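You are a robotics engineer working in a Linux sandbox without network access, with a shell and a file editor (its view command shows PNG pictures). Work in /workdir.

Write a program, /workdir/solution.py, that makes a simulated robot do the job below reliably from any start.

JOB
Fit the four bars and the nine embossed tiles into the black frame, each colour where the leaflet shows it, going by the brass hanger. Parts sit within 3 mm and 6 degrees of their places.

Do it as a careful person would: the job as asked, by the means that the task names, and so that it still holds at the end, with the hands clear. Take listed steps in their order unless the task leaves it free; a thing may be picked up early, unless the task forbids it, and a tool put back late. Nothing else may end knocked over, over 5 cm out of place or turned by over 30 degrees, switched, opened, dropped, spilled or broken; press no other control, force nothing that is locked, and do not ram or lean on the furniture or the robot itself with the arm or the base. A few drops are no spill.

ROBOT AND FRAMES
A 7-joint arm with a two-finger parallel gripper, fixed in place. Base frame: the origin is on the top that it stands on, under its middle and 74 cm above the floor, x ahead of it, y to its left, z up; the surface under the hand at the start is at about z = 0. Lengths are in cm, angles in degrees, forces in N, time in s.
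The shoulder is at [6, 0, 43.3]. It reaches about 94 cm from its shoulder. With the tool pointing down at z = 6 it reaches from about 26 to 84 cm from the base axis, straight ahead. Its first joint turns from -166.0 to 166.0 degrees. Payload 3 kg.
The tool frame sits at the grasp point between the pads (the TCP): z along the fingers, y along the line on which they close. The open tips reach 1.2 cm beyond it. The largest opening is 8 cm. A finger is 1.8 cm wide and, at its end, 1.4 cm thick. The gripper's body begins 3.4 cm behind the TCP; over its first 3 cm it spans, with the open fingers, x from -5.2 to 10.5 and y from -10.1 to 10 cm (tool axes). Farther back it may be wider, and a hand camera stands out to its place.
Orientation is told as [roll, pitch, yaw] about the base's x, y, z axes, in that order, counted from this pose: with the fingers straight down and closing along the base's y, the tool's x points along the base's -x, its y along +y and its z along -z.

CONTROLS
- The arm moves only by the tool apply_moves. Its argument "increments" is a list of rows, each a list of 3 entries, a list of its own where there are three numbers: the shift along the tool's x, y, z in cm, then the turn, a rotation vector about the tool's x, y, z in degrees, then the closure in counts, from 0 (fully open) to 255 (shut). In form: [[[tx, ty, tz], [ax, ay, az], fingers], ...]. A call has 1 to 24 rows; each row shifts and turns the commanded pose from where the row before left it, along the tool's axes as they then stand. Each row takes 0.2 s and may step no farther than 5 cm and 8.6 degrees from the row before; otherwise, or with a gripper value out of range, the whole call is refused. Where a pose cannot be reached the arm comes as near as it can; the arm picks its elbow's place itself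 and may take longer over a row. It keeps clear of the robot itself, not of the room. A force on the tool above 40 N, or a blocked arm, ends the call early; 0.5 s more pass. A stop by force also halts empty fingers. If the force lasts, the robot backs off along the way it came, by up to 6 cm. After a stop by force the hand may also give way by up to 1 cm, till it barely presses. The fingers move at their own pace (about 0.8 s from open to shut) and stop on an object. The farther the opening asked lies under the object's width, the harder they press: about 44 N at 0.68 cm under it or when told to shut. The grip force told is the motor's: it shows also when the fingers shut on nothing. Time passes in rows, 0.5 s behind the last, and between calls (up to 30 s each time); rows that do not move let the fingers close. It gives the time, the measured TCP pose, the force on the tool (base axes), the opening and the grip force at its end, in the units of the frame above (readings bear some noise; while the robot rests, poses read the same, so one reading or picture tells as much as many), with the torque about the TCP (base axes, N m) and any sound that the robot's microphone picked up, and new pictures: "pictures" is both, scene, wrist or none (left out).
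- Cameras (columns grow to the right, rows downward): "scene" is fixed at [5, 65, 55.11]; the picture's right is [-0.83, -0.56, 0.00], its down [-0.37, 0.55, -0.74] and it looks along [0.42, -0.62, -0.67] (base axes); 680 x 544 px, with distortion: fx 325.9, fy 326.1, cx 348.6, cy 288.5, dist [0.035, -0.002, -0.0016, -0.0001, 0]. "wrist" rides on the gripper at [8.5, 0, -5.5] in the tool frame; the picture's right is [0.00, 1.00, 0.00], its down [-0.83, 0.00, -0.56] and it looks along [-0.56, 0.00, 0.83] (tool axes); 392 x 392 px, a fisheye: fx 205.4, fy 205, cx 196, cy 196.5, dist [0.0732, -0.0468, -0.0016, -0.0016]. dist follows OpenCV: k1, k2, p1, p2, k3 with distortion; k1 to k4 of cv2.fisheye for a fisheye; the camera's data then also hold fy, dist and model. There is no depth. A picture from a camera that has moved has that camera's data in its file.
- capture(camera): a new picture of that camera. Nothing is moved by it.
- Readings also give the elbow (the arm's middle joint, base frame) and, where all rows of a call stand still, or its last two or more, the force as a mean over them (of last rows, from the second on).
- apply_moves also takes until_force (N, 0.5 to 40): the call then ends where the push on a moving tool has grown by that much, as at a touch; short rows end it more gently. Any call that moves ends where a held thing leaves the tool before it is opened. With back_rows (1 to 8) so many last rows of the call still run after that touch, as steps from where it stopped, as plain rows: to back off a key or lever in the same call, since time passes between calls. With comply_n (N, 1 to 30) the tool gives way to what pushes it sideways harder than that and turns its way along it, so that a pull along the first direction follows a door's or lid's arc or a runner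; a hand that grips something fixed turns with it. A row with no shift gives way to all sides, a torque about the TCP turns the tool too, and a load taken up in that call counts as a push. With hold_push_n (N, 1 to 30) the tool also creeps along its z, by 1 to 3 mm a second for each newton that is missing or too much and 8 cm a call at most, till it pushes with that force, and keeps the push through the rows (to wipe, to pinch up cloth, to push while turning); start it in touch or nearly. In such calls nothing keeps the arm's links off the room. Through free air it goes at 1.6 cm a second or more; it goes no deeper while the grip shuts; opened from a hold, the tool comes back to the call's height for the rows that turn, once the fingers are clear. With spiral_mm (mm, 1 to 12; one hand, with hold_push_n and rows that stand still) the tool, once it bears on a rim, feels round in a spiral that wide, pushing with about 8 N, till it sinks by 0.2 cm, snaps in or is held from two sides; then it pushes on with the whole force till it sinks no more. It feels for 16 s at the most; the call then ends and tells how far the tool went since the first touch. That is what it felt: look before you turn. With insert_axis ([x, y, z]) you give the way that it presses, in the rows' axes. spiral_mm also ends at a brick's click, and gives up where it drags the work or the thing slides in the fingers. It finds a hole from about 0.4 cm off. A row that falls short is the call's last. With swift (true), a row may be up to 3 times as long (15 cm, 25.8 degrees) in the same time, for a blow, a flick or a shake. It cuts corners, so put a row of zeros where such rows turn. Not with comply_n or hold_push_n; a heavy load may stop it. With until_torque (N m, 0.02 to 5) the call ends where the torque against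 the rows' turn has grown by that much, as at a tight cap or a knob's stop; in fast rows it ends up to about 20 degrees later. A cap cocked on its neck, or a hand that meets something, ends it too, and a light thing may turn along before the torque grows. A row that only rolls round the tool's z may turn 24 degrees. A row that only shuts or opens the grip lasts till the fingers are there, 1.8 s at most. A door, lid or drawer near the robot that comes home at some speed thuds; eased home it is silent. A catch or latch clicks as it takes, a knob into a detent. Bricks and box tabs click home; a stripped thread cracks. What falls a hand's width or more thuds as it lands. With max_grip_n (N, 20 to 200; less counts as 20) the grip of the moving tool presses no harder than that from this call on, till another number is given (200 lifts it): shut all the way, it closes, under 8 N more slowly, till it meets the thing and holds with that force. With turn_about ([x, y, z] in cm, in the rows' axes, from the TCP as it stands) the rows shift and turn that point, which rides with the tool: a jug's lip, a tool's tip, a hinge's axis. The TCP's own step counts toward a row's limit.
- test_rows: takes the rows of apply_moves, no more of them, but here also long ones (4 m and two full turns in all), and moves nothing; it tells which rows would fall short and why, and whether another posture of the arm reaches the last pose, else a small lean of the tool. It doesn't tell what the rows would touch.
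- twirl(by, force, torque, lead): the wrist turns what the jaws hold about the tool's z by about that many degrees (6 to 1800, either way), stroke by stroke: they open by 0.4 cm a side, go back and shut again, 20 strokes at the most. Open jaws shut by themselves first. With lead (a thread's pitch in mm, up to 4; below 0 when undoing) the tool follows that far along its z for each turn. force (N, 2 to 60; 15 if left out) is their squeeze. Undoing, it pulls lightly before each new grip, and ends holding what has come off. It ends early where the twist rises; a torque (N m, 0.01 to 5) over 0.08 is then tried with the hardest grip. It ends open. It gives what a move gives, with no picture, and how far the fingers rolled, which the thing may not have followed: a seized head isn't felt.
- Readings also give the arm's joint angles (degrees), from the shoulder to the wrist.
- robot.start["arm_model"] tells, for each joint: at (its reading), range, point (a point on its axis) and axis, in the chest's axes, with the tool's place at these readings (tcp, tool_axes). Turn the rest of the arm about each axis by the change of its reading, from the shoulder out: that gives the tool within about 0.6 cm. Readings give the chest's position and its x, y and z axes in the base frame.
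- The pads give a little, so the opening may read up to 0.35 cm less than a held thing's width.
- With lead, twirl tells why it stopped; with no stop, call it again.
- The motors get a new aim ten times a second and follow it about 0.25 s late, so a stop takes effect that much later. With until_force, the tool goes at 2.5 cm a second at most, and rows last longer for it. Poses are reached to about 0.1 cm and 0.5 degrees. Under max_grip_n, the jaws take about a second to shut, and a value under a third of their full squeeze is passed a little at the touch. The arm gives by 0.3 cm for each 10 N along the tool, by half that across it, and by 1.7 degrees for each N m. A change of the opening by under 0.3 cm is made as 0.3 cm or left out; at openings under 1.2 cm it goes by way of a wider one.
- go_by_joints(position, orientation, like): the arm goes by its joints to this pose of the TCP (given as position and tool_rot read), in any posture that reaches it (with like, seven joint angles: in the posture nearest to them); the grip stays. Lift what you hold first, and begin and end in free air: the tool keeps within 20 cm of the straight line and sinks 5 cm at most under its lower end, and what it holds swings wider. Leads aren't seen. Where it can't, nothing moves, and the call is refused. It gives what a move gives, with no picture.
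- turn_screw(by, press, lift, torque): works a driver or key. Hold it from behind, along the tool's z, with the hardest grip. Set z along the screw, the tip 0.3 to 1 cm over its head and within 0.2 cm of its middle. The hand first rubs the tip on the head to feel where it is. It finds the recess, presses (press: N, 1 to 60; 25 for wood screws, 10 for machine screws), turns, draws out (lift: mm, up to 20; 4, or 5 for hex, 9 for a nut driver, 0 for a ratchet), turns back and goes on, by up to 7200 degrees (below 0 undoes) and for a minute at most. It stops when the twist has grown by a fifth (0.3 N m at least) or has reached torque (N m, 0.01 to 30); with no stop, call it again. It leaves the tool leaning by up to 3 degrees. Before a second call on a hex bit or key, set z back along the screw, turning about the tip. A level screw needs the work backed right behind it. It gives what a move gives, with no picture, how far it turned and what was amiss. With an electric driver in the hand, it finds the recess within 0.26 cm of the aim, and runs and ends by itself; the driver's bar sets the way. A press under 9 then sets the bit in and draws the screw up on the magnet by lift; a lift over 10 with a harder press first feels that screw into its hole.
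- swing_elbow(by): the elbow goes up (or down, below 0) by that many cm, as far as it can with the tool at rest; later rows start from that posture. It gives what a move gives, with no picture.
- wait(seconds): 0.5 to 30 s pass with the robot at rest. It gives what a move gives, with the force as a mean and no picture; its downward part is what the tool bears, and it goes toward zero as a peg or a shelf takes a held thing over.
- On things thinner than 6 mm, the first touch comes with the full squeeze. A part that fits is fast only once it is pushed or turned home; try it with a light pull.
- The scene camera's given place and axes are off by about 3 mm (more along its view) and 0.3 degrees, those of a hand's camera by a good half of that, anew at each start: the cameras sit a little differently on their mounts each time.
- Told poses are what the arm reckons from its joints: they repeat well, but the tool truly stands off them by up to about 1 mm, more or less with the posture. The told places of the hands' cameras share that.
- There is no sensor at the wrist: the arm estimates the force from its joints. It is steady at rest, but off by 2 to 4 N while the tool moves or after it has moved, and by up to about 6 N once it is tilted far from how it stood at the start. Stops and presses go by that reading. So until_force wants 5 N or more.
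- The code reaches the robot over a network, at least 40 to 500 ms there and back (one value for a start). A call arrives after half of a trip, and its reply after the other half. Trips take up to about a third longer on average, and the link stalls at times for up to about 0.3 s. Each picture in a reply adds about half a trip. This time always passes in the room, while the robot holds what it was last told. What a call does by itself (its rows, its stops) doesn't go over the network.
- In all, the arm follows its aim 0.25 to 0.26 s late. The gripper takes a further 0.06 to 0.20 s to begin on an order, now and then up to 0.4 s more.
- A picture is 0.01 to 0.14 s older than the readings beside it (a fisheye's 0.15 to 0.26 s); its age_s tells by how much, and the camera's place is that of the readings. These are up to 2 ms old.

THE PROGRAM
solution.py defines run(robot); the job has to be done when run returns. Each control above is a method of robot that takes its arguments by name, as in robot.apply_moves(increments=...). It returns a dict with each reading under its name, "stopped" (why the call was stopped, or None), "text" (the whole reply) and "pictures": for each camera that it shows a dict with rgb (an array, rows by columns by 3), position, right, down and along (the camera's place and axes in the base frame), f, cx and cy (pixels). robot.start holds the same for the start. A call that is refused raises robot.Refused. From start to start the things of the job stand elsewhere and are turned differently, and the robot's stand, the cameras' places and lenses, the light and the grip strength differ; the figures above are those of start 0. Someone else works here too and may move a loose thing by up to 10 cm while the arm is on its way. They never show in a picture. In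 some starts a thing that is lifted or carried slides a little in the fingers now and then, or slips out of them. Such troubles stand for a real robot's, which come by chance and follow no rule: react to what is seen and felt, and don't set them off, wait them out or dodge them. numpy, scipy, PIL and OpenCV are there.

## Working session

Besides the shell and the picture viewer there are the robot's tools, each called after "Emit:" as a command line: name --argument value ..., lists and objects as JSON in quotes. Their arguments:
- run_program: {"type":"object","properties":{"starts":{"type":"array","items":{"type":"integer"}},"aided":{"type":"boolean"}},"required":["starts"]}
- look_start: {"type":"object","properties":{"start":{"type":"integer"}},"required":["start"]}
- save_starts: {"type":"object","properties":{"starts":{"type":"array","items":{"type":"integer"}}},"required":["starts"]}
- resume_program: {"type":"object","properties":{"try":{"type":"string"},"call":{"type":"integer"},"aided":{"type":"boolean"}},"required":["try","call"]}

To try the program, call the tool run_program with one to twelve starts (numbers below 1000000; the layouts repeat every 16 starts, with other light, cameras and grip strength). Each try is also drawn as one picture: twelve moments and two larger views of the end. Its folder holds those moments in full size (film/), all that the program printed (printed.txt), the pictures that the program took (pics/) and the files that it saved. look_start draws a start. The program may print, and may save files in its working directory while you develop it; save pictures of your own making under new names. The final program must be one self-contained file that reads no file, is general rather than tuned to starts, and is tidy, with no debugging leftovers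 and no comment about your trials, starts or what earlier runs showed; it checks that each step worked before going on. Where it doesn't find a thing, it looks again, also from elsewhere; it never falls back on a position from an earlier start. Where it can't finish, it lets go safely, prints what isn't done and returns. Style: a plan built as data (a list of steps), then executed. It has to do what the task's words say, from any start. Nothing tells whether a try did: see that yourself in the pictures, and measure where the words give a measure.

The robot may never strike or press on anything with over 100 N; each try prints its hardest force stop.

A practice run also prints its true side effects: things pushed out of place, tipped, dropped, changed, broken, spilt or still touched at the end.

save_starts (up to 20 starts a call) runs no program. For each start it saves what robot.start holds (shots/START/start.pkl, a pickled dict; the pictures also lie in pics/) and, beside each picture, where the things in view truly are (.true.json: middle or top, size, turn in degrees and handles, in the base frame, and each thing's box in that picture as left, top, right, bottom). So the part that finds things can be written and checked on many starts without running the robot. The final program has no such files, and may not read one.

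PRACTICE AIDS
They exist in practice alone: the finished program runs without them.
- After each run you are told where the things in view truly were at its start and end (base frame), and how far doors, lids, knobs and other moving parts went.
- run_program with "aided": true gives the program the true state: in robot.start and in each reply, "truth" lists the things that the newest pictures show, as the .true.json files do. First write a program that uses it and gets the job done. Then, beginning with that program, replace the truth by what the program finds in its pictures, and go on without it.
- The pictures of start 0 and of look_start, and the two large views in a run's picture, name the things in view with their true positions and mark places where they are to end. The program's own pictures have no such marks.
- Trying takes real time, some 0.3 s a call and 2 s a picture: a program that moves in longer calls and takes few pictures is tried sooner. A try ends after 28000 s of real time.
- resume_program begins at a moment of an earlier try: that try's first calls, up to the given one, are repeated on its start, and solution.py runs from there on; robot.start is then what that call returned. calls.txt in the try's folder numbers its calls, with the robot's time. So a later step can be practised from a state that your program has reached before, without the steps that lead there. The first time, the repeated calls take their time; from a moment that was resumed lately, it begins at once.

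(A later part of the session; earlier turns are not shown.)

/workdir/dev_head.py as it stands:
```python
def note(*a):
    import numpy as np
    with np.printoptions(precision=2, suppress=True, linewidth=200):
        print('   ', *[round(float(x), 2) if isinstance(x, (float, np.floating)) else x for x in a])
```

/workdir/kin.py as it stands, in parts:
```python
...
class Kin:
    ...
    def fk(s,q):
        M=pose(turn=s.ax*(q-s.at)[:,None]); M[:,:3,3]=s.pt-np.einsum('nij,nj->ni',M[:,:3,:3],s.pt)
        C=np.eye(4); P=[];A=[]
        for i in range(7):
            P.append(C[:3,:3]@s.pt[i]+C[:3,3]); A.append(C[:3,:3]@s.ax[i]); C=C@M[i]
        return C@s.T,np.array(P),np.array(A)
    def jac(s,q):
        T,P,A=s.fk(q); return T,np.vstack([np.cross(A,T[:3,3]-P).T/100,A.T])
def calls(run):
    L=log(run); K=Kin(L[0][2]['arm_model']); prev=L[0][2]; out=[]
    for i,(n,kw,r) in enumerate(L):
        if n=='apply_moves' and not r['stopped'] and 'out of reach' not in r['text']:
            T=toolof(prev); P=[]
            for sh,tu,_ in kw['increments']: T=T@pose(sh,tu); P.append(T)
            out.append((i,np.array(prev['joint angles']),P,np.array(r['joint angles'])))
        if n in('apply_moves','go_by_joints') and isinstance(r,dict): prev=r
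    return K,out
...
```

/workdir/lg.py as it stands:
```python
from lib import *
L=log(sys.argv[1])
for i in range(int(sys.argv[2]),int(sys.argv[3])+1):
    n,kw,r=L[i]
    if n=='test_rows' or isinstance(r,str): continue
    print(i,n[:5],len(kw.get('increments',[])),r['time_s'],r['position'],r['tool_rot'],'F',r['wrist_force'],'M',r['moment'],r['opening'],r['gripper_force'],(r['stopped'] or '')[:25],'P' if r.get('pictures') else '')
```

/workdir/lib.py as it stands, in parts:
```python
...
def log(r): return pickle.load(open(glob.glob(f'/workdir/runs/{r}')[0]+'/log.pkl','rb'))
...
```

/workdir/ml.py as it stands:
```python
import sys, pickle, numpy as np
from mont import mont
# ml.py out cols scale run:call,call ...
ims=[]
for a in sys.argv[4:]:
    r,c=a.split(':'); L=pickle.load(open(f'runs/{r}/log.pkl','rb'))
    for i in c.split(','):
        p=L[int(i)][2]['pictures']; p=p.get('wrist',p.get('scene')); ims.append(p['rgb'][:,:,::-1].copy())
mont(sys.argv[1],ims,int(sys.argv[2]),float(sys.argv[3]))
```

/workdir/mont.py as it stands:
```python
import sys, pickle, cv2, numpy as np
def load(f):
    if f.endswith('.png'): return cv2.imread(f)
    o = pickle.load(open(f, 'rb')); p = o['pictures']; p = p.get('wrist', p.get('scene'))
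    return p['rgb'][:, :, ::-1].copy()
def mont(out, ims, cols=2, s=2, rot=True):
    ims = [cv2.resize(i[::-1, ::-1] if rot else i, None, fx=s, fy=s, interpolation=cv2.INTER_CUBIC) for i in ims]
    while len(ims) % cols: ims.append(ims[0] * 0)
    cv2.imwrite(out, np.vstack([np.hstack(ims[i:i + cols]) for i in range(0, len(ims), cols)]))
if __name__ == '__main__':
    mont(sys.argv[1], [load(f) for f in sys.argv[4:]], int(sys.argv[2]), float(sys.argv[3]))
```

```bash
cd /workdir; export OMP_NUM_THREADS=1; cat > t14.py <<'EOF'
from kin import *
def sim(K,q,P,damp=0.0,w=1,its=3):
    q=q.copy()
    for T in P:
        for it in range(its):
            T0,J=K.jac(q); e=np.r_[(T[:3,3]-T0[:3,3])/100,Rotation.from_matrix(T[:3,:3]@T0[:3,:3].T).as_rotvec()]
            free=np.ones(7)
            for _ in range(3):
                Jf=J*free; dq=np.degrees(Jf.T@np.linalg.solve(Jf@Jf.T+damp*np.eye(6),e))
                out=((q+dq>K.rng[:,1])&(q>=K.rng[:,1]-1e-6))|((q+dq<K.rng[:,0])&(q<=K.rng[:,0]+1e-6))
                if not out.any(): break
                free[out]=0
            q=np.clip(q+dq,*K.rng.T)
    return q
for run in ('012_start2','012_start0','012_start13'):
    K,C=calls(run); E=[]
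    for i,q0,P,q1 in C:
        q=sim(K,q0,P,1e-4)
        if len(P)>8: E.append(abs(q-q1).max())
        if abs(q-q1).max()>9: print(run[4:],i,len(P),q0.round(),q1.round(),(q-q1).round())
    print(np.percentile(E,[50,75,90]))
EOF
python3 t14.py
```

```text
start2 202 19 [ 42.  31.   1. 141.  -9.   9. -44.] [ -26.   25.   -3.  166. -119.    3.  -82.] [ 4.  1. -2. -2. -7. -2. 10.]
start2 210 16 [ -35.   33.    5.  162. -129.    8.  -73.] [  10.   44.   33.  133.  -47.   24. -105.] [ 8. -4. -7.  1. 12. -4. -8.]
start2 231 7 [   1.   33.   17.  157. -135.   13.  -20.] [ 22.  34.   7. 144. -73.   4. -86.] [10. -1. -8.  2. 11. -5. -8.]
start2 296 10 [ 35.  27.   6. 148. -38.   6. -18.] [ -22.   26.   11.  159. -133.    7.   -6.] [ 65.  12. -52.  14.  87. -40. -71.]
[0.91 1.51 3.75]
start0 363 3 [ 41.  16.  -4. 169. -14.  -5. -75.] [ 27.  -4.  10. 168.   3.  16. -93.] [-13.  -0.  14.  -0.   3.  -0.  -2.]
[1.38 2.48 3.06]
start13 338 14 [ -73.   34.   36.  158. -109.   20.  -22.] [-63. -16.  40. 163.   3.  38. -47.] [-14.  -5.  17.  -0.  12.   1.  -9.]
start13 371 17 [ -8.  35. -24. 164. -41. -21.  11.] [  4.  39.  21. 174.  25. -33. -90.] [ 36.  -0. -41.   0. -47.  -0.  44.]
start13 414 8 [120.  83. -96. 160.  72.  92. -59.] [140.  52. -92. 147.  60.  72. -19.] [-2. 32. -2. -2. 17. 27. -9.]
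start13 437 6 [ 22.  35. -21. 150. -75. -13.  -9.] [  3.  39.  21. 174.  25. -33. -90.] [ 35.  -1. -40.   0. -47.  -0.  44.]
start13 444 2 [  -2.   44.   26.  168.   36.  -29. -103.] [  7.  44.  16. 170.  21. -33. -88.] [ 15.  -2. -15.   1. -19.  -0.  19.]
start13 448 2 [  8.  44.  15. 170.  20. -32. -86.] [  8.  44.  15. 170.  20. -32. -86.] [ 17.  -1. -18.   1. -22.  -1.  22.]
start13 458 2 [  1.  42.  22. 169.  31. -28. -98.] [  6.  44.  16. 170.  21. -33. -88.] [ 18.  -2. -19.   1. -23.  -0.  24.]
start13 462 2 [  8.  44.  15. 170.  19. -33. -87.] [  8.  44.  15. 170.  19. -33. -87.] [ 17.  -1. -18.   1. -21.  -0.  22.]
start13 472 2 [  5.  41.  18. 169.  25. -26. -92.] [  7.  44.  16. 170.  22. -33. -88.] [ 17.  -2. -18.   1. -22.  -0.  22.]
start13 473 3 [  7.  44.  16. 170.  22. -33. -88.] [ 19.  43.   3. 171.   5. -32. -72.] [-11.   1.  12.  -1.  15.  -1. -15.]
start13 569 10 [ -10.   -3.   -6.  173.   -0.   10. -198.] [  91.  -27. -147.  168. -127.   18. -115.] [-116.   65.  147.    6.  126.  -50.  -94.]
[1.42 2.93 6.87]
```

```bash
cd /workdir; grep -v "hardest" runs/012_start13/notes.txt | cut -c1-140 | grep -v "   frame \[" | grep -v "test_rows" | grep -v "tile \[.*\] \[" | sed -n '28,150p'; grep -n "grip" runs/012_start0/notes.txt | cut -c1-100
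```

```text
  89       grip [ 0.03 -0.01  0.06 -0.05  0.6   0.09] [0.32 0.29 0.29]
  97       ## 97 apply_moves stopped in row 3: the force on the tool changed by as much as was asked; the commanded pose now lies on the row
  97       in (1, -1) 0.05 0.86 [0.  0.5 1.7]
 100       ## 100 apply_moves stopped in row 3: the force on the tool changed by as much as was asked; the commanded pose now lies on the ro
 100       in (1, -1) 0.05 0.84 [-0.3  1.4  1.6]
 103       grip [ 0.04 -0.01  0.01  0.09 -0.61 -0.13] [0.31 0.29 0.29]
 112       in (-1, -1) 0.05 0.04 [ 1.7 -1.8  0.5]
 115       seat pale bar [-0.    0.01  0.05 -0.02 -1.02 -0.01] 0.94
 116     red tile [0. 0. 1. 0. 0. 0.] 5.4 0.5 204.9
 117       seen [ 0.11 -0.04  0.    0.   -0.    0.05] 0.0 1.17 [-16.  24.  -8. 160. -34.  -5. -53.]
 125       grip [-0.03 -0.03 -0.02 -0.42 -0.92  0.24] [0.84 0.76 0.76]
 133       in (-1, -1) 0.45 0.07 [-0.4 -0.7  2.1]
 136       seat red tile [-0.04 -0.04  0.    0.63  0.42 -0.75] 0.81
 137     yellow tile [0. 0. 1. 0. 0. 0.] 5.4 0.5 232.5
 138       seen [ 0.14 -0.11 -0.   -0.   -0.   -0.3 ] 0.0 1.14 [-39.  25.  -1. 158.  -0.  -3.  -2.]
 146       grip [ 0.06  0.01  0.02  0.07 -0.1  -0.06] [0.82 0.74 0.74]
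 154       in (-1, -1) 0.45 -0.05 [-1.4  0.   0.9]
 157       seat yellow tile [-0.16 -0.01  0.03  0.01  1.9   0.22] 0.89
 158     blue tile [0. 0. 1. 0. 0. 0.] 5.4 0.5 261.6
 159       seen [ 0.17 -0.04  0.    0.    0.    1.79] 0.0 1.26 [-41.  31.  34. 174.  42. -26. -54.]
 167       grip [-0.03 -0.02  0.02  0.08 -0.37 -0.05] [0.75 0.68 0.68]
 175       ## 175 apply_moves stopped in row 3: the force on the tool changed by as much as was asked; the commanded pose now lies on the ro
 175       in (-1, -1) 0.45 -0.06 [ 1.2 -2.1  0.2]
 178       seat blue tile [-0.05 -0.14 -0.01 -0.22 -0.24 -0.07] 0.86
 179     green tile [ 0.21  0.    1.15  0.   10.    0.  ] 5.4 0.5 289.3
 180       seen [ 0.1  -0.05  0.   -0.    0.   -0.57] 0.0 1.05 [-42.  22.  -2. 161.  56.   9. -17.]
 189       grip [-0.05 -0.05  0.07 -0.44 -0.39  0.56] [0.76 0.71 0.71]
 189 Trouble at 'fit the green tile': the green tile lies askew in the fingers
 193     set down [30.  34.   5.1 -0.   0.  90. ]
 194       ## 194 apply_moves stopped in row 13: the force on the tool changed by as much as was asked; the commanded pose now lies on the r
 206     leaflet [48.55 13.1   0.47  0.27 29.25 -0.85] 0.95
 206     frame in survey [0.92 0.92 0.4  0.26]
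 207     green tile [ 0.41  0.    1.25  0.   20.    0.  ] 5.4 0.5 333.1
 208       seen [ 0.04  0.02 -0.   -0.    0.    0.34] 0.0 1.21 [ 93.  37. -29. 133.  17.  34. -40.]
 216       grip [-0.   -0.03 -0.08 -0.07  0.33  0.34] [0.73 0.66 0.66]
 224       ## 224 apply_moves stopped in row 2: the force on the tool changed by as much as was asked; the commanded pose now lies on the ro
 224       in (-1, -1) 0.45 0.64 [-0.8  0.5  1.7]
 227       in (-1, -1) 0.45 -0.04 [ 0.7 -1.1  1.6]
 230       seat green tile [ 0.01 -0.12 -0.04  1.12  2.58 -0.29] 0.84
 233     unfolded [ 36.  -3.  -5. 173.  -1.  10. -56.]
 233     staging
 233 Trouble at 'fit the pink tile': there is no way to take the pink tile
 242     leaflet [48.59 13.12  0.42  0.45 29.4  -0.75] 0.96
 242     frame in survey [0.91 0.91 0.35 0.28]
 245     unfolded [ 68.  25.  -3. 126.   3.  29.  82.]
 245     staging
 245 Trouble at 'fit the pink tile': there is no way to take the pink tile
 254     leaflet [48.55 13.08  0.47  0.29 29.15 -0.88] 0.98
 254     frame in survey [0.9  0.9  0.31 0.24]
 257     unfolded [-16.  -3.  -4. 173.  -2.   9. -18.]
 257     staging
 257 Trouble at 'fit the pink tile': there is no way to take the pink tile
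 266     leaflet [48.58 13.08  0.48  0.3  29.3  -0.86] 0.95
 266     frame in survey [0.93 0.93 0.29 0.26]
 269     unfolded [ 69.  25.  -4. 126.   4.  29.  42.]
 269     staging
 269 Trouble at 'fit the pink tile': there is no way to take the pink tile
 278     leaflet [48.58 13.1   0.42  0.44 29.46 -0.7 ] 0.96
 278     frame in survey [0.92 0.92 0.28 0.37]
 281     unfolded [ -6.  -2.  -2. 173.  -1.   9.  13.]
 281     staging
 281 Trouble at 'fit the pink tile': there is no way to take the pink tile
 290     leaflet [48.59 13.16  0.43  0.28 29.34 -0.94] 0.98
 290     frame in survey [0.92 0.92 0.28 0.26]
 291     pink tile [0.8 0.  1.6 0.  0.  0. ] 4.8 0.05 526.5
 293       seen [ 0.01 -0.    0.08 -1.59  9.56  3.66] 0.0 0.9 [ -38.   21.   -4.  167. -103.    6. -119.]
 296       ## 296 apply_moves stopped in row 8: the force on the tool changed by as much as was asked; the commanded pose now lies on the ro
 296 Trouble at 'fit the pink tile': stopped in row 8: the force on the tool changed by as much as was asked; the commanded pose now lies on
 297     silver tile [0.  0.  1.6 0.  0.  0. ] 5.4 0.9 551.9
 298       seen [-0.14 -0.08 -0.   -0.    0.   -0.21] 0.0 0.64 [-60.  30.  34. 156. -96.  16. -50.]
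 306       grip [ 0.17 -0.01  0.03 -0.3  -0.27  0.12] [0.45 0.42 0.42]
 314       in (1, 1) 0.85 0.12 [0.4 1.6 3.4]
 317       seat silver tile [ 0.05  0.    0.02 -0.53  1.46 -0.05] 0.85
 318     purple tile [0. 0. 1. 0. 0. 0.] 5.4 0.5 579.5
 319       seen [ 0.08 -0.02 -0.    0.   -0.   -0.41] 0.0 0.92 [ -71.   27.   20.  157. -109.   10.  -41.]
 327       grip [-0.05 -0.02  0.07  0.06 -0.2  -0.04] [0.59 0.53 0.52]
 327 Trouble at 'fit the purple tile': the purple tile lies askew in the fingers
 331     set down [32.  -6.   5.1 -0.   0.  90. ]
 332       ## 332 apply_moves stopped in row 13: the force on the tool changed by as much as was asked; the commanded pose now lies on the r
 344     leaflet [48.56 13.07  0.45  0.26 29.4  -0.84] 0.95
 344     frame in survey [0.95 0.95 0.31 0.36]
 347     unfolded [ 65.  25.  -0. 126.   0.  29.  44.]
 348     purple tile [0. 0. 1. 0. 0. 0.] 5.4 0.5 635.3
 349       seen [ 0.11 -0.02  0.    0.    0.    0.12] 0.0 1.31 [ -7.  24. -10. 172. -13. -16.  -2.]
 352       ## 352 apply_moves stopped in row 7: the force on the tool changed by as much as was asked; the commanded pose now lies on the ro
 352 Trouble at 'fit the purple tile': stopped in row 7: the force on the tool changed by as much as was asked; the commanded pose now lies 
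 361     leaflet [48.52 13.09  0.53  0.38 29.5  -0.84] 0.94
 361     frame in survey [0.92 0.92 0.3  0.42]
 362     purple tile [0. 0. 1. 0. 0. 0.] 5.4 0.5 654.5
 363       seen [ 0.14 -0.01  0.    0.    0.   -0.31] 0.0 1.21 [-12.  26. -22. 167. -40. -15.   7.]
 371       grip [-0.05 -0.04  0.07  0.22 -1.15  0.05] [0.61 0.56 0.55]
 371 Trouble at 'fit the purple tile': the purple tile lies askew in the fingers
 373       ## 373 apply_moves out of reach, approached as far as the arm can: row 1 (row 1: joint 4, 6 at its end (1 is at the shoulder); sh
 375     set down [32.  -6.   5.1 -0.   0.  90. ]
 376       ## 376 apply_moves stopped in row 13: the force on the tool changed by as much as was asked; the commanded pose now lies on the r
 388     leaflet [48.54 13.11  0.41  0.36 28.95 -0.88] 0.98
 388     frame in survey [0.89 0.88 0.32 0.32]
 389     purple tile [0. 0. 1. 0. 0. 0.] 5.4 0.5 707.6
 390       seen [ 0.07  0.07 -0.   -0.    0.   -0.03] 0.0 1.18 [ 89.  66. -60. 163. 112.  58.  15.]
 399       grip [ 0.12 -0.02  0.05  0.12 -0.31  0.02] [0.7  0.63 0.63]
 399 Trouble at 'fit the purple tile': the purple tile lies askew in the fingers
 403     set down [32.  -6.   5.1 -0.   0.  90. ]
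 404       ## 404 apply_moves stopped in row 13: the force on the tool changed by as much as was asked; the commanded pose now lies on the r
 416     leaflet [48.55 13.1   0.43  0.31 29.33 -0.83] 0.95
 416     frame in survey [0.94 0.94 0.37 0.42]
 419     unfolded [ 65.  25.  -1. 126.   1.  29.  43.]
 420     purple tile [0. 0. 1. 0. 0. 0.] 5.4 0.5 775.8
 421       seen [ 0.1   0.05  0.   -0.    0.   -0.18] 0.0 1.26 [-22.  25.  14. 171.  20. -16.  61.]
 434     unfolded [-17.  -3.   5. 174.   2.   9.  77.]
 437       grip [ 0.08 -0.03  0.13 -0.13 -0.98  0.09] [0.64 0.59 0.59]
 445       in (-1, -1) 0.65 0.25 [ 0.8 -1.1 -0.1]
 448       in (-1, -1) 0.65 0.19 [ 0.7 -2.2 -1. ]
 451       grip [ 0.02 -0.   -0.02  0.05  0.07 -0.01] [0.64 0.58 0.6 ]
 459       in (-1, -1) 0.55 0.36 [ 0.  -0.2  0.1]
 462       in (-1, -1) 0.55 0.29 [-0.9  0.1  1.1]
 465       grip [-0.   -0.03  0.02 -0.01  0.09  0.06] [0.63 0.57 0.57]
 473       in (1, -1) 0.55 0.14 [ 0.7 -1.7 -0.1]
 476       seat purple tile [ 0.08 -0.12  0.04 -0.97  1.26 -0.06] 0.87
 477     teal tile [ -0.41   0.     1.25   0.   -20.     0.  ] 5.4 0.5 855.3
 478       seen [ 0.1   0.08  0.   -0.    0.    0.4 ] 0.0 1.16 [ -76.   22.   22.  169.   15.    8. -164.]
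 486       grip [-0.24  0.02  0.2  -0.03 -0.3  -0.04] [0.5  0.5  0.52]
 494       in (1, 1) 0.65 -0.02 [ 0.3 -1.8  0.2]
 497       seat teal tile [ 0.09  0.05  0.05 -0.09  0.21  0.29] 0.86
22:  26       grip [ 0.1   0.03  0.07  0.04  0.29 -0.34] [0.54 0.49 0.49]
29:  47       grip [ 0.05  0.04 -0.03  0.04  0.33 -0.05] [0.5  0.47 0.45]
36:  68       grip [-0.02  0.04 -0.03 -0.08 -0.28 -0.08] [0.45 0.38 0.4 ]
59: 109       grip [-0.05  0.03  0.02 -0.07  0.43 -0.11] [0.57 0.52 0.52]
66: 130       grip [ 0.11  0.03  0.04  0.03 -0.47 -0.15] [0.8  0.73 0.73]
73: 151       grip [ 0.15  0.05  0.09  0.6   0.15 -0.3 ] [0.8  0.73 0.73]
82: 177       grip [ 0.11  0.   -0.04  0.09 -0.98 -0.03] [0.79 0.72 0.72]
89: 198       grip [ 0.09  0.04 -0.03 -0.08 -0.63 -0.04] [0.78 0.71 0.71]
97: 221       grip [ 0.03 -0.05  0.06  0.01 -0.16  0.09] [0.43 0.39 0.39]
104: 242       grip [ 0.03 -0.03  0.04  0.1  -1.81  0.04] [0.41 0.38 0.38]
111: 263       grip [ 0.01 -0.02  0.03  0.22 -1.14 -0.07] [0.58 0.53 0.53]
118: 285       grip [ 0.06  0.01  0.06  0.16 -0.01 -0.27] [0.44 0.4  0.4 ]
129: 316       grip [-0.24  0.02  0.64 -0.3  -5.01  0.01] [0.07 0.49 0.13]
139: 344       grip [-0.04 -0.02 -0.02 -0.17 -0.02  0.03] [0.73 0.67 0.67]
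```

```bash
cd /workdir; export OMP_NUM_THREADS=1; python3 lg.py 012_start13 349 353; python3 lg.py 012_start13 293 297; python3 lg.py 012_start0 84 100; python3 - <<'EOF'
from kin import *
L=log('012_start2'); K=Kin(L[0][2]['arm_model']); print([k for k in L[0][2]])
for i in (126,132):
    T,P,A=K.fk(np.array(L[i][2]['joint angles'])); print(T[:3,3],P[3],P[4],P[6],A[3],A[5])
L=log('012_start13')
for i in (349,293): print([t for t in L[i][2]['truth'] if 'purple' in t['name'] or 'pink' in t['name'] or 'teal' in t['name']])
L=log('012_start0')
for i in (87,88,89,90,91,92,93): print(i,L[i][2]['text'][-200:].replace('\n','|'))
EOF
sed -n 40,58p runs/012_start0/notes.txt | cut -c1-150
```

```text
349 apply 18 640.4 [31.82, -6.16, 8.98] [-0.2, -0.2, -0.7] F [1.1, 0.3, -0.1] M [-0.02, 0.07, -0.01] 5.4 0.1  P
351 apply 1 641.7 [31.91, -6.14, 6.43] [-0.2, -0.1, -0.7] F [-1.4, -0.4, 1.3] M [-0.07, -0.18, 0.16] 5.4 0.0  
352 apply 8 643.7 [31.89, -6.19, 4.21] [-0.3, -0.1, -0.7] F [-1.0, -1.5, 1.7] M [0.05, -0.14, 0.12] 5.4 0.4 stopped in row 7: the for 
353 apply 2 644.7 [31.88, -6.12, 8.0] [-0.2, -0.2, -0.7] F [0.3, -1.6, -0.4] M [0.11, 0.0, -0.03] 5.4 0.2  
293 apply 10 547.9 [22.91, -7.94, 9.49] [1.8, -9.6, 180.0] F [0.0, -0.4, 0.5] M [0.15, -0.02, 0.22] 4.81 0.0  P
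295 apply 2 549.6 [21.66, -8.31, 7.03] [-0.1, 0.1, -176.0] F [0.2, -0.7, 1.0] M [0.03, -0.17, 0.29] 4.81 0.1  
296 apply 8 551.9 [21.67, -8.23, 4.26] [0.0, -0.1, -176.1] F [1.3, -1.6, 0.7] M [0.03, 0.01, 0.08] 4.81 0.2 stopped in row 8: the for 
84 apply 8 160.3 [40.76, 47.3, 2.36] [0.2, 0.1, 113.2] F [0.3, 0.1, 1.6] M [-0.14, 0.09, 0.14] 2.61 0.0  
85 apply 1 161.5 [40.77, 47.31, 2.47] [0.1, 0.1, 113.3] F [0.9, 0.6, 3.0] M [-0.22, 0.1, 0.11] 1.09 44.2  
86 apply 2 162.5 [40.77, 47.3, 2.47] [0.1, 0.1, 113.3] F [1.1, 0.7, 3.0] M [-0.27, 0.08, 0.12] 1.09 44.2  
87 apply 2 163.5 [40.72, 47.29, 4.58] [0.2, 0.1, 113.3] F [-0.1, 0.7, -0.5] M [-0.29, 0.02, 0.11] 1.09 44.0  
89 apply 17 165.3 [37.93, 37.8, 4.61] [0.1, 0.0, 80.3] F [-0.8, 0.7, -0.3] M [-0.11, -0.04, 0.05] 0.0 34.0 stopped in row 5: the hel P
90 apply 3 166.6 [37.95, 37.81, 4.6] [0.1, 0.0, 80.4] F [-1.0, 0.9, -0.3] M [-0.14, -0.06, 0.06] 0.0 34.1  
91 apply 2 167.6 [37.92, 37.8, 8.05] [0.1, 0.0, 80.4] F [-1.3, 0.8, 1.0] M [-0.07, 0.04, -0.03] 0.0 33.8  
93 apply 13 170.9 [27.94, 49.98, 25.06] [0.0, 12.1, 20.0] F [-0.1, 0.4, 0.4] M [-0.17, 0.07, -0.03] 7.99 0.1  P
95 apply 8 173.5 [31.98, 27.94, 24.95] [0.0, 12.0, 20.0] F [-0.3, 0.6, -0.2] M [-0.25, 0.05, -0.09] 7.99 0.1  P
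97 apply 8 176.0 [34.94, 5.97, 24.99] [0.0, 12.1, 20.0] F [-1.1, 0.7, 0.3] M [-0.2, 0.03, 0.06] 7.99 0.2  P
99 apply 8 178.5 [34.99, -16.02, 24.96] [-0.1, 12.0, 20.0] F [-0.5, 1.7, -0.2] M [-0.29, 0.11, -0.01] 7.99 0.1  P
['stopped', 'text', 'time_s', 'position', 'tool_rot', 'wrist_force', 'moment', 'opening', 'gripper_force', 'joint angles', 'elbow', 'chest position', 'chest axes', 'truth', 'pictures', 'arm_model']
[26.61 -5.    8.68] [ 25.91 -14.75  64.57] [21.93  2.31 29.42] [26.67 -5.03 18.67] [0.22 0.89 0.41] [ 0.84  0.55 -0.  ]
[26.36 -5.28  8.9 ] [ 22.85 -18.38  64.39] [22.55  0.91 30.18] [26.29 -6.14 18.86] [0.32 0.83 0.46] [0.91 0.41 0.04]
[{'name': 'purple embossed tile', 'centre': [31.9, -6.1, 1.9], 'size': [4.0, 4.0, 2.2], 'yaw': -90.0, 'tilt': 0, 'foot_top_z': [0.8, 3.0]}, {'name': 'teal embossed tile', 'centre': [21.4, -14.1, 1.9], 'size': [4.0, 4.0, 2.2], 'yaw': -84.0, 'tilt': 0, 'foot_top_z': [0.8, 3.0]}, {'name': 'pink embossed tile', 'centre': [22.6, -8.2, 1.9], 'size': [4.0, 4.0, 2.2], 'yaw': 94.0, 'tilt': 0, 'foot_top_z': [0.8, 3.0]}]
[{'name': 'purple embossed tile', 'centre': [29.0, -13.3, 1.9], 'size': [4.0, 4.0, 2.2], 'yaw': -84.0, 'tilt': 0, 'foot_top_z': [0.8, 3.0]}, {'name': 'teal embossed tile', 'centre': [21.4, -14.1, 1.9], 'size': [4.0, 4.0, 2.2], 'yaw': -84.0, 'tilt': 0, 'foot_top_z': [0.8, 3.0]}, {'name': 'pink embossed tile', 'centre': [22.6, -8.2, 1.9], 'size': [4.0, 4.0, 2.2], 'yaw': 94.0, 'tilt': 0, 'foot_top_z': [0.8, 3.0]}]
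87  22.1, -44.8]|elbow: [26.91, 20.3, 58.11]|joints allow a turn about the tool's z of: [210.0, -190.0]|chest position: [0.01, -0.0, 43.32]|chest axes: [[1.0, 0.0, 0.0], [0.0, 1.0, 0.0], [0.0, 0.0, 1.0]]
88 every row is in reach
89 , -230.0]|chest position: [0.01, -0.0, 43.32]|chest axes: [[1.0, 0.0, 0.0], [0.0, 1.0, 0.0], [0.0, 0.0, 1.0]]|stopped in row 5: the held thing left the tool; the commanded pose is now the measured one
90 , 9.2, -20.7]|elbow: [24.91, 18.99, 62.0]|joints allow a turn about the tool's z of: [200.0, -230.0]|chest position: [0.01, -0.0, 43.32]|chest axes: [[1.0, 0.0, 0.0], [0.0, 1.0, 0.0], [0.0, 0.0, 1.0]]
91 , 12.3, -21.1]|elbow: [23.7, 17.31, 64.6]|joints allow a turn about the tool's z of: [190.0, -220.0]|chest position: [0.01, -0.0, 43.32]|chest axes: [[1.0, 0.0, 0.0], [0.0, 1.0, 0.0], [0.0, 0.0, 1.0]]
92 every row is in reach
93 .8, 49.5, 38.0]|elbow: [14.5, 15.7, 70.62]|joints allow a turn about the tool's z of: [90.0, -290.0]|chest position: [0.01, -0.0, 43.32]|chest axes: [[1.0, 0.0, 0.0], [0.0, 1.0, 0.0], [0.0, 0.0, 1.0]]
  79       seat pale bar [-0.   -0.04 -0.06  0.14  0.25 -0.06] 0.95
  80     pale bar [0.  0.  0.9 0.  0.  0. ] 2.6 0.05 151.6
  81       seen [ 0.13  0.02 -0.01 -0.    0.   -0.12] 0.0 1.22 [ 40.  43.  12. 114. -20.  25. -46.]
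  89       ## 89 apply_moves stopped in row 5: the held thing left the tool; the commanded pose is now the measured one
  89 Trouble at 'fit the second pale bar': stopped in row 5: the held thing left the tool; the commanded pose is now the measured one
  99     leaflet [47.94 19.81  0.59 -0.76 29.74  2.34] 0.95
  99     frame in survey [0.96 0.96 0.56 0.31]
  99     red tile [40.52 -5.38  1.9  -0.   -0.   56.18] [1.15]
  99     orange tile [ 42.02 -14.34   1.9   -0.     0.    13.94] [0.83]
  99     yellow tile [ 31.29 -20.12   2.02  15.63  -5.8   57.83] [0.36]
  99     green tile [ 21.35 -13.58   1.9   -0.    -0.     2.09] [0.89]
  99     teal tile [21.17 -5.95  1.9  -0.    0.    1.92] [0.91]
  99     blue tile [28.43  1.89  1.9  -0.    0.    2.62] [0.98]
  99     purple tile [32.93 -6.93  1.9  -0.    0.   33.91] [0.98]
  99     pink tile [20.96  1.67  1.9  -0.    0.    2.09] [0.8]
  99     pale bar [39.25 41.96  1.4   0.    0.   94.52] [0.15]
  99     silver tile [37.51  3.65  1.9  -0.    0.    3.95] [0.58]
 100     pale bar [ 0.21  0.    1.05  0.   10.    0.  ] 2.6 0.05 178.5
 101       seen [ 0.04 -0.02 -0.   -0.   -0.   -0.18] 0.0 1.19 [ 53.  39.  -0. 118. -13.  30. -30.]
```

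```bash
cd /workdir; export OMP_NUM_THREADS=1; python3 - <<'EOF'
from lib import *
L=log('012_start13')
print([(t['name'][:6],t['centre'],t['yaw']) for t in L[349][2]['truth']]); print(L[352][1]); print(L[352][2]['text'])
print(L[351][2]['joint angles'])
EOF
python3 ml.py m.png 3 1.2 012_start13:349,293 012_start0:89
```

```text
[('tile f', [30.9, 13.7, 0.9], -1.0), ('dark b', [30.8, 10.3, 1.2], -1.0), ('dark b', [30.9, 15.8, 1.2], -1.0), ('pale b', [33.5, 13.0, 1.2], -91.0), ('pale b', [28.1, 13.1, 1.2], 89.0), ('purple', [31.9, -6.1, 1.9], -90.0), ('orange', [42.1, -20.3, 1.9], 61.0), ('teal e', [21.4, -14.1, 1.9], -84.0), ('green ', [25.5, 13.2, 1.7], 88.0), ('silver', [30.8, 13.1, 1.7], 89.0), ('pink e', [22.6, -8.2, 1.9], 94.0), ('red em', [25.6, 18.5, 1.7], -92.0), ('blue e', [30.9, 18.4, 1.7], -91.0), ('yellow', [36.2, 18.4, 1.7], 89.0), ('inked ', [30.1, -14.2, 0.4], -84.0), ('tile p', [58.2, 13.0, 13.3], -91.0)]
{'increments': [[[0.0, 0.0, 0.4374999999999991], [-2.5606221982837045e-21, -1.7652080928574163e-20, 8.338264150440977e-16], 83], [[0.0, 0.0, 0.4375000000000009], [-3.318925526193059e-21, -1.7652080928574163e-20, 8.835221222026378e-16], 83], [[-7.105427357601002e-15, -8.881784197001252e-16, 0.4375], [-1.80231887037435e-21, -1.7652080928574163e-20, 9.083702056515717e-16], 83], [[0.0, 0.0, 0.4375], [-4.07722885409911e-21, -1.7652080928574163e-20, 9.332178293589434e-16], 83], [[0.0, 8.881784197001252e-16, 0.4375], [-4.07722885409911e-21, -1.7652080928574163e-20, 9.083697459100097e-16], 83], [[0.0, 0.0, 0.43750000000000044], [-3.318925526193059e-21, -1.7652080928574163e-20, 9.083697459122443e-16], 83], [[7.105427357601002e-15, 0.0, 0.43749999999999956], [-1.80231887037435e-21, -1.7652080928574163e-20, 9.33217829361178e-16], 83], [[7.105427357601002e-15, 0.0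, 0.43750000000000044], [-3.318925526189756e-21, -1.7652080928574163e-20, 9.083702056493368e-16], 83]], 'until_force': 8}
time_s: 643.7
position: [31.89, -6.19, 4.21]
tool_rot: [-0.3, -0.1, -0.7]
wrist_force: [-1.0, -1.5, 1.7]
moment: [0.05, -0.14, 0.12]
opening: 5.4
gripper_force: 0.4
joint angles: [-6.4, 38.0, -8.6, 166.1, -12.0, -24.4, -1.5]
elbow: [31.6, -4.11, 63.22]
joints allow a turn about the tool's z of: [180.0, -250.0]
chest position: [-0.01, 0.02, 43.3]
chest axes: [[1.0, 0.0, 0.0], [0.0, 1.0, 0.0], [0.0, 0.0, 1.0]]
stopped in row 7: the force on the tool changed by as much as was asked; the commanded pose now lies on the row's line, as far along as the tool got
[-6.6, 31.7, -9.0, 168.8, -12.8, -20.8, -1.6]
```

View /workdir/m.png

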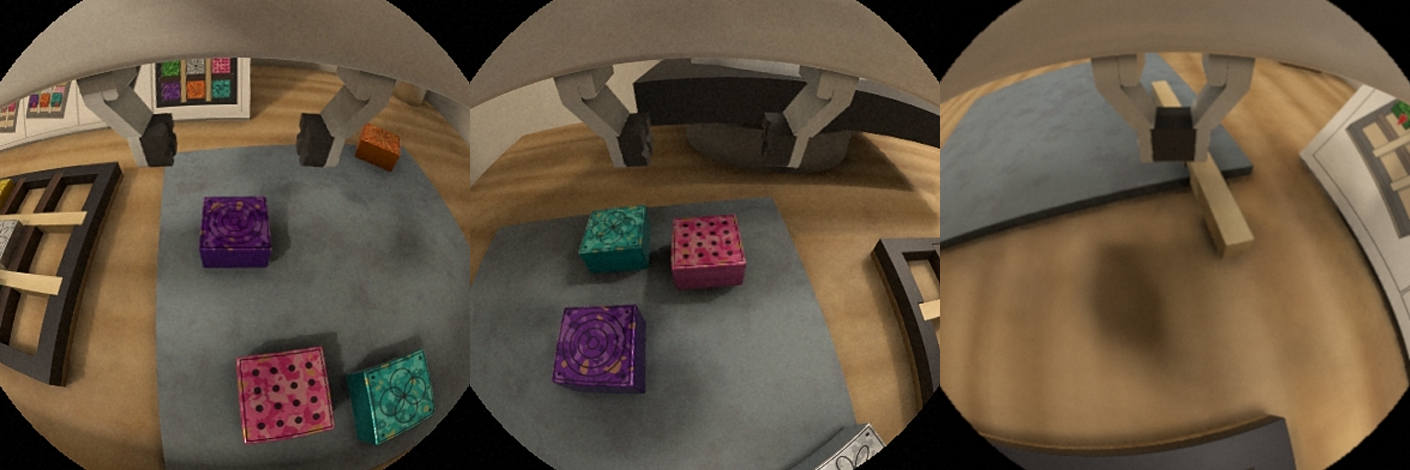

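```bash
cd /workdir; export OMP_NUM_THREADS=1; python3 - <<'EOF'
from lib import *
for run in ('012_start13','012_start0','012_start2'):
    L=log(run); last={}
    for i,(n,kw,r) in enumerate(L):
        if not isinstance(r,dict) or not r.get('pictures'): continue
        for t in r['truth']:
            if 'embossed' in t['name'] or 'board' in t['name'] or 'leaflet' in t['name']:
                c=np.array(t['centre'])
                if t['name'] in last and np.linalg.norm(c-last[t['name']][1])>.35 and c[2]<4 and last[t['name']][1][2]<4 and abs(c[2]-1.7)>.05: print(run,t['name'],last[t['name']],i,c,t['yaw'])
                last[t['name']]=(i,c)
EOF
python3 ml.py m.png 3 1.2 012_start13:349,363
```

```text
012_start13 purple embossed tile (349, array([31.9, -6.1,  1.9])) 355 [ 31.5 -12.1   1.9] -90.0
```

```bash
cd /workdir && ls && cat build.sh && wc -l src/*.py && cat src/a_geometry.py
```

```text
__pycache__
base.py
build.sh
cam.py
dev_head.py
dev_tail.py
exp.py
kin.py
lg.py
lib.py
m.png
meas.py
ml.py
mont.py
o1.txt
o2.txt
pics
runs
shots
solution.py
src
start0
t1.py
t10.py
t11.py
t12.py
t13.py
t14.py
t2.py
t3.py
t4.py
t5.py
t6.py
t7.py
t8.py
t9.py
v
#!/bin/bash
cd /workdir
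if [ "$1" = final ]; then cat src/*.py | grep -v '# dev$' > solution.py; else cat src/*.py dev_head.py dev_tail.py > solution.py; fi
python3 -m py_compile solution.py && wc -l solution.py
  190 src/a_geometry.py
  364 src/b_vision.py
  111 src/c_arm.py
  205 src/d_bench.py
  377 src/e_job.py
   26 src/f_plan.py
   41 src/g_run.py
 1314 total
"""Builds the tile panel: four bars and nine tiles go into the frame as the leaflet shows.

Lengths are in cm, angles in degrees, poses are 4 x 4 matrices in the base frame.
"""
import heapq
import itertools
from collections.abc import Callable
from dataclasses import dataclass

import cv2
import numpy as np
from scipy.optimize import linear_sum_assignment
from scipy.spatial.transform import Rotation

# ---------------------------------------------------------------- poses

TOOL_DOWN = np.diag([-1.0, 1.0, -1.0, 1.0])


def pose(position=(0, 0, 0), turn=(0, 0, 0)):
    """A pose from a position and a rotation vector; both may be stacks."""
    position, turn = np.broadcast_arrays(np.asarray(position, float), np.asarray(turn, float))
    out = np.zeros(position.shape[:-1] + (4, 4))
    out[..., :3, :3] = Rotation.from_rotvec(np.radians(turn)).as_matrix()
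    out[..., :3, 3] = position
    out[..., 3, 3] = 1
    return out


def spin(yaw):
    return pose(turn=(0, 0, yaw))


def inverse(T):
    return np.linalg.inv(T)


def carry(T, points):
    """Points given in the axes of T, seen from outside; T may be a stack."""
    return points @ np.swapaxes(T[..., :3, :3], -1, -2) + T[..., None, :3, 3]


def offsets(T):
    """The six numbers that pose() would make T from."""
    return np.concatenate([T[..., :3, 3], Rotation.from_matrix(T[..., :3, :3]).as_rotvec(degrees=True)], -1)


def heading(T):
    return np.degrees(np.arctan2(T[1, 0], T[0, 0]))


def tilt(T):
    return np.degrees(np.arccos(np.clip(T[2, 2], -1, 1)))


def wrap(angle, period=360):
    return (angle + period / 2) % period - period / 2


def unit(vectors):
    return vectors / (np.linalg.norm(vectors, axis=-1, keepdims=True) + 1e-12)


def tool_pose(position, yaw=0.0, pitch=0.0):
    return pose(position, (0, 0, yaw)) @ pose(turn=(0, pitch, 0)) @ TOOL_DOWN


def raised(T, height):
    return pose((0, 0, height)) @ T


def moved_to(T, x=None, z=None):
    return pose((0 if x is None else x - T[0, 3], 0, 0 if z is None else z - T[2, 3])) @ T


def levelled(T):
    return pose(T[:3, 3], (0, 0, heading(T)))


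def apart(a, b):
    return np.linalg.norm(a[:3, 3] - b[:3, 3])


def backed(T, distance):
    """A tool pose drawn back along its fingers."""
    return T @ pose((0, 0, -distance))


# ---------------------------------------------------------------- shapes

class Shape:
    """A solid made of boxes, with sample points along its edges; a crown on top takes room but shows no edges."""

    def __init__(self, boxes, spacing=0.25, crown=0.0):
        self.boxes = self.bulk = np.sort(np.array(boxes, float), axis=1)
        samples = {}
        for box, axis, sides in itertools.product(self.boxes, range(3), itertools.product((0, 1), repeat=2)):
            others = [i for i in range(3) if i != axis]
            count = max(2, round((box[1, axis] - box[0, axis]) / spacing))
            points = np.zeros((count, 3))
            points[:, axis] = np.linspace(*box[:, axis], 2 * count + 1)[1::2]
            points[:, others] = box[sides, others]
            normals = np.eye(3)[others] * (2 * np.array(sides)[:, None] - 1)
            filled = sum(self.distance(points + 0.01 * np.array(signs) @ normals) < 0
                         for signs in itertools.product((-1, 1), repeat=2))
            for point in points[filled == 1]:
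                samples[tuple(point.round(2))] = [point, np.eye(3)[axis], *normals]
        self.points, self.tangents, *self.normals = np.array(list(samples.values())).swapaxes(0, 1)
        self.bulk = self.boxes + [(0, 0, 0), (0, 0, crown)]
        self.low, self.high = self.bulk[:, 0].min(0), self.bulk[:, 1].max(0)
        self.corners = np.array(list(itertools.product(*zip(self.low, self.high))))

    def distance(self, points):
        """How far the points lie outside; below 0 inside."""
        over = np.maximum(self.bulk[:, 0] - points[:, None], points[:, None] - self.bulk[:, 1])
        return (np.linalg.norm(np.maximum(over, 0), axis=-1) + np.minimum(over.max(-1), 0)).min(1)

    def cast(self, origin, rays):
        """How far each ray goes till it meets the solid, and a number for the face it meets."""
        ends = (self.boxes[None] - origin) / np.where(np.abs(rays) < 1e-9, 1e-9, rays)[:, None, None]
        enter, leave = ends.min(2), ends.max(2).min(-1)
        depth = enter.max(-1)
        depth[(depth >= leave) | (depth < 0)] = np.inf
        rows, box = np.arange(len(rays)), depth.argmin(1)
        axis = enter[rows, box].argmax(-1)
        level = self.boxes[box, (rays[rows, axis] < 0).astype(int), axis]
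        return depth[rows, box], 3 * np.round(20 * level) + axis


def block(x, y, z):
    """A box from a range, or a half size, along each axis."""
    return np.array([(-side, side) if np.isscalar(side) else side for side in (x, y, z)], float).T


PITCH = 5.4          # from cell to cell; the bars lie half way between
FLOOR, RIM = 0.6, 1.8
BOARD = 0.8          # height of the boards that the loose parts lie on

TILE = Shape([block(2, 2, (-1.1, 1.0))], crown=0.1)
TILE_FACE = Shape([block(2, 2, (0.98, 1.0))])
DARK_BAR = Shape([block(8.15, 0.6, (-0.6, 0))]
                 + [block(x, 0.6, (0, 0.6)) for x in ((-8.15, -3.35), 2.05, (3.35, 8.15))])
PALE_BAR = Shape(DARK_BAR.boxes * (1, 1, -1))
WALL = [block((8.2, 8.9), 8.9, (FLOOR, RIM))] + [
    block((7.5, 8.2), y, (FLOOR, RIM)) for y in ((-8.2, -3.35), 2.05, (3.35, 8.2))]
FRAME = Shape([block(8.9, 8.9, (0, FLOOR))]
              + [carry(spin(90 * side), box).round(3) for side in range(4) for box in WALL], 0.35)
LEAFLET = Shape([block((0, 0.2), 21, (0, 30))], 1.0)
LEAFLET_LEAN = 29
LEAFLET_BULK = Shape([block((0, 15), 21, (0, 30))], 10)
STAND = Shape([block((-20, 14.6), (-13.5, 21.5), (5.5, 10)), block((-10, 13.4), 8, (10, 50))], 5)
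HAND = Shape([block(2.1, 10.1, (-5.5, -3.4)), block(3.1, 10.1, (-10, -5.5)), block((-5.2, 0), 2.6, (-10, -5.4)),
              block(5.2, 5.2, (-28, -10)), block((3, 8), 0.6, (-10.5, -7))], 0.8)
HAND_POINTS = np.concatenate([HAND.points, carry(pose((8.5, 0, -5.5), (0, -34, 0)),
                                                 Shape([block(1.5, 1.5, (-3, 0))], 0.5).points)])
FINGER = Shape([block(0.95, (0, 1.4), (-0.6, 1.2)), block(1.05, (0, 2.0), (-1.5, -0.6)),
                block(1.05, (0, 2.6), (-3.4, -1.5))], 0.2)


@dataclass(eq=False)
class Thing:
    kind: str
    shape: Shape
    pose: np.ndarray = None
    slot: np.ndarray = None     # once a part is fitted: its pose in the frame's axes

    @property
    def name(self):
        return {FRAME: "frame", LEAFLET: "leaflet", TILE: f"{self.kind} tile"}.get(self.shape, f"{self.kind} bar")

    @property
    def width(self):
        return 2 * self.shape.high[1]

    @property
    def turns(self):
        """The turns that leave it looking the same."""
        return [spin(yaw) for yaw in range(0, 360, 90 if self.shape in (TILE, FRAME) else 180)]

    def turned_like(self, T, model):
        return max((T @ turn for turn in self.turns), key=lambda turned: turned[:3, 0] @ model[:3, 0])


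class Failed(Exception):
    """Something did not work out; the message says what."""


def finger_poses(tool, opening):
    return [tool @ spin(yaw) @ pose((0, opening / 2, 0)) for yaw in (0, 180)]
```

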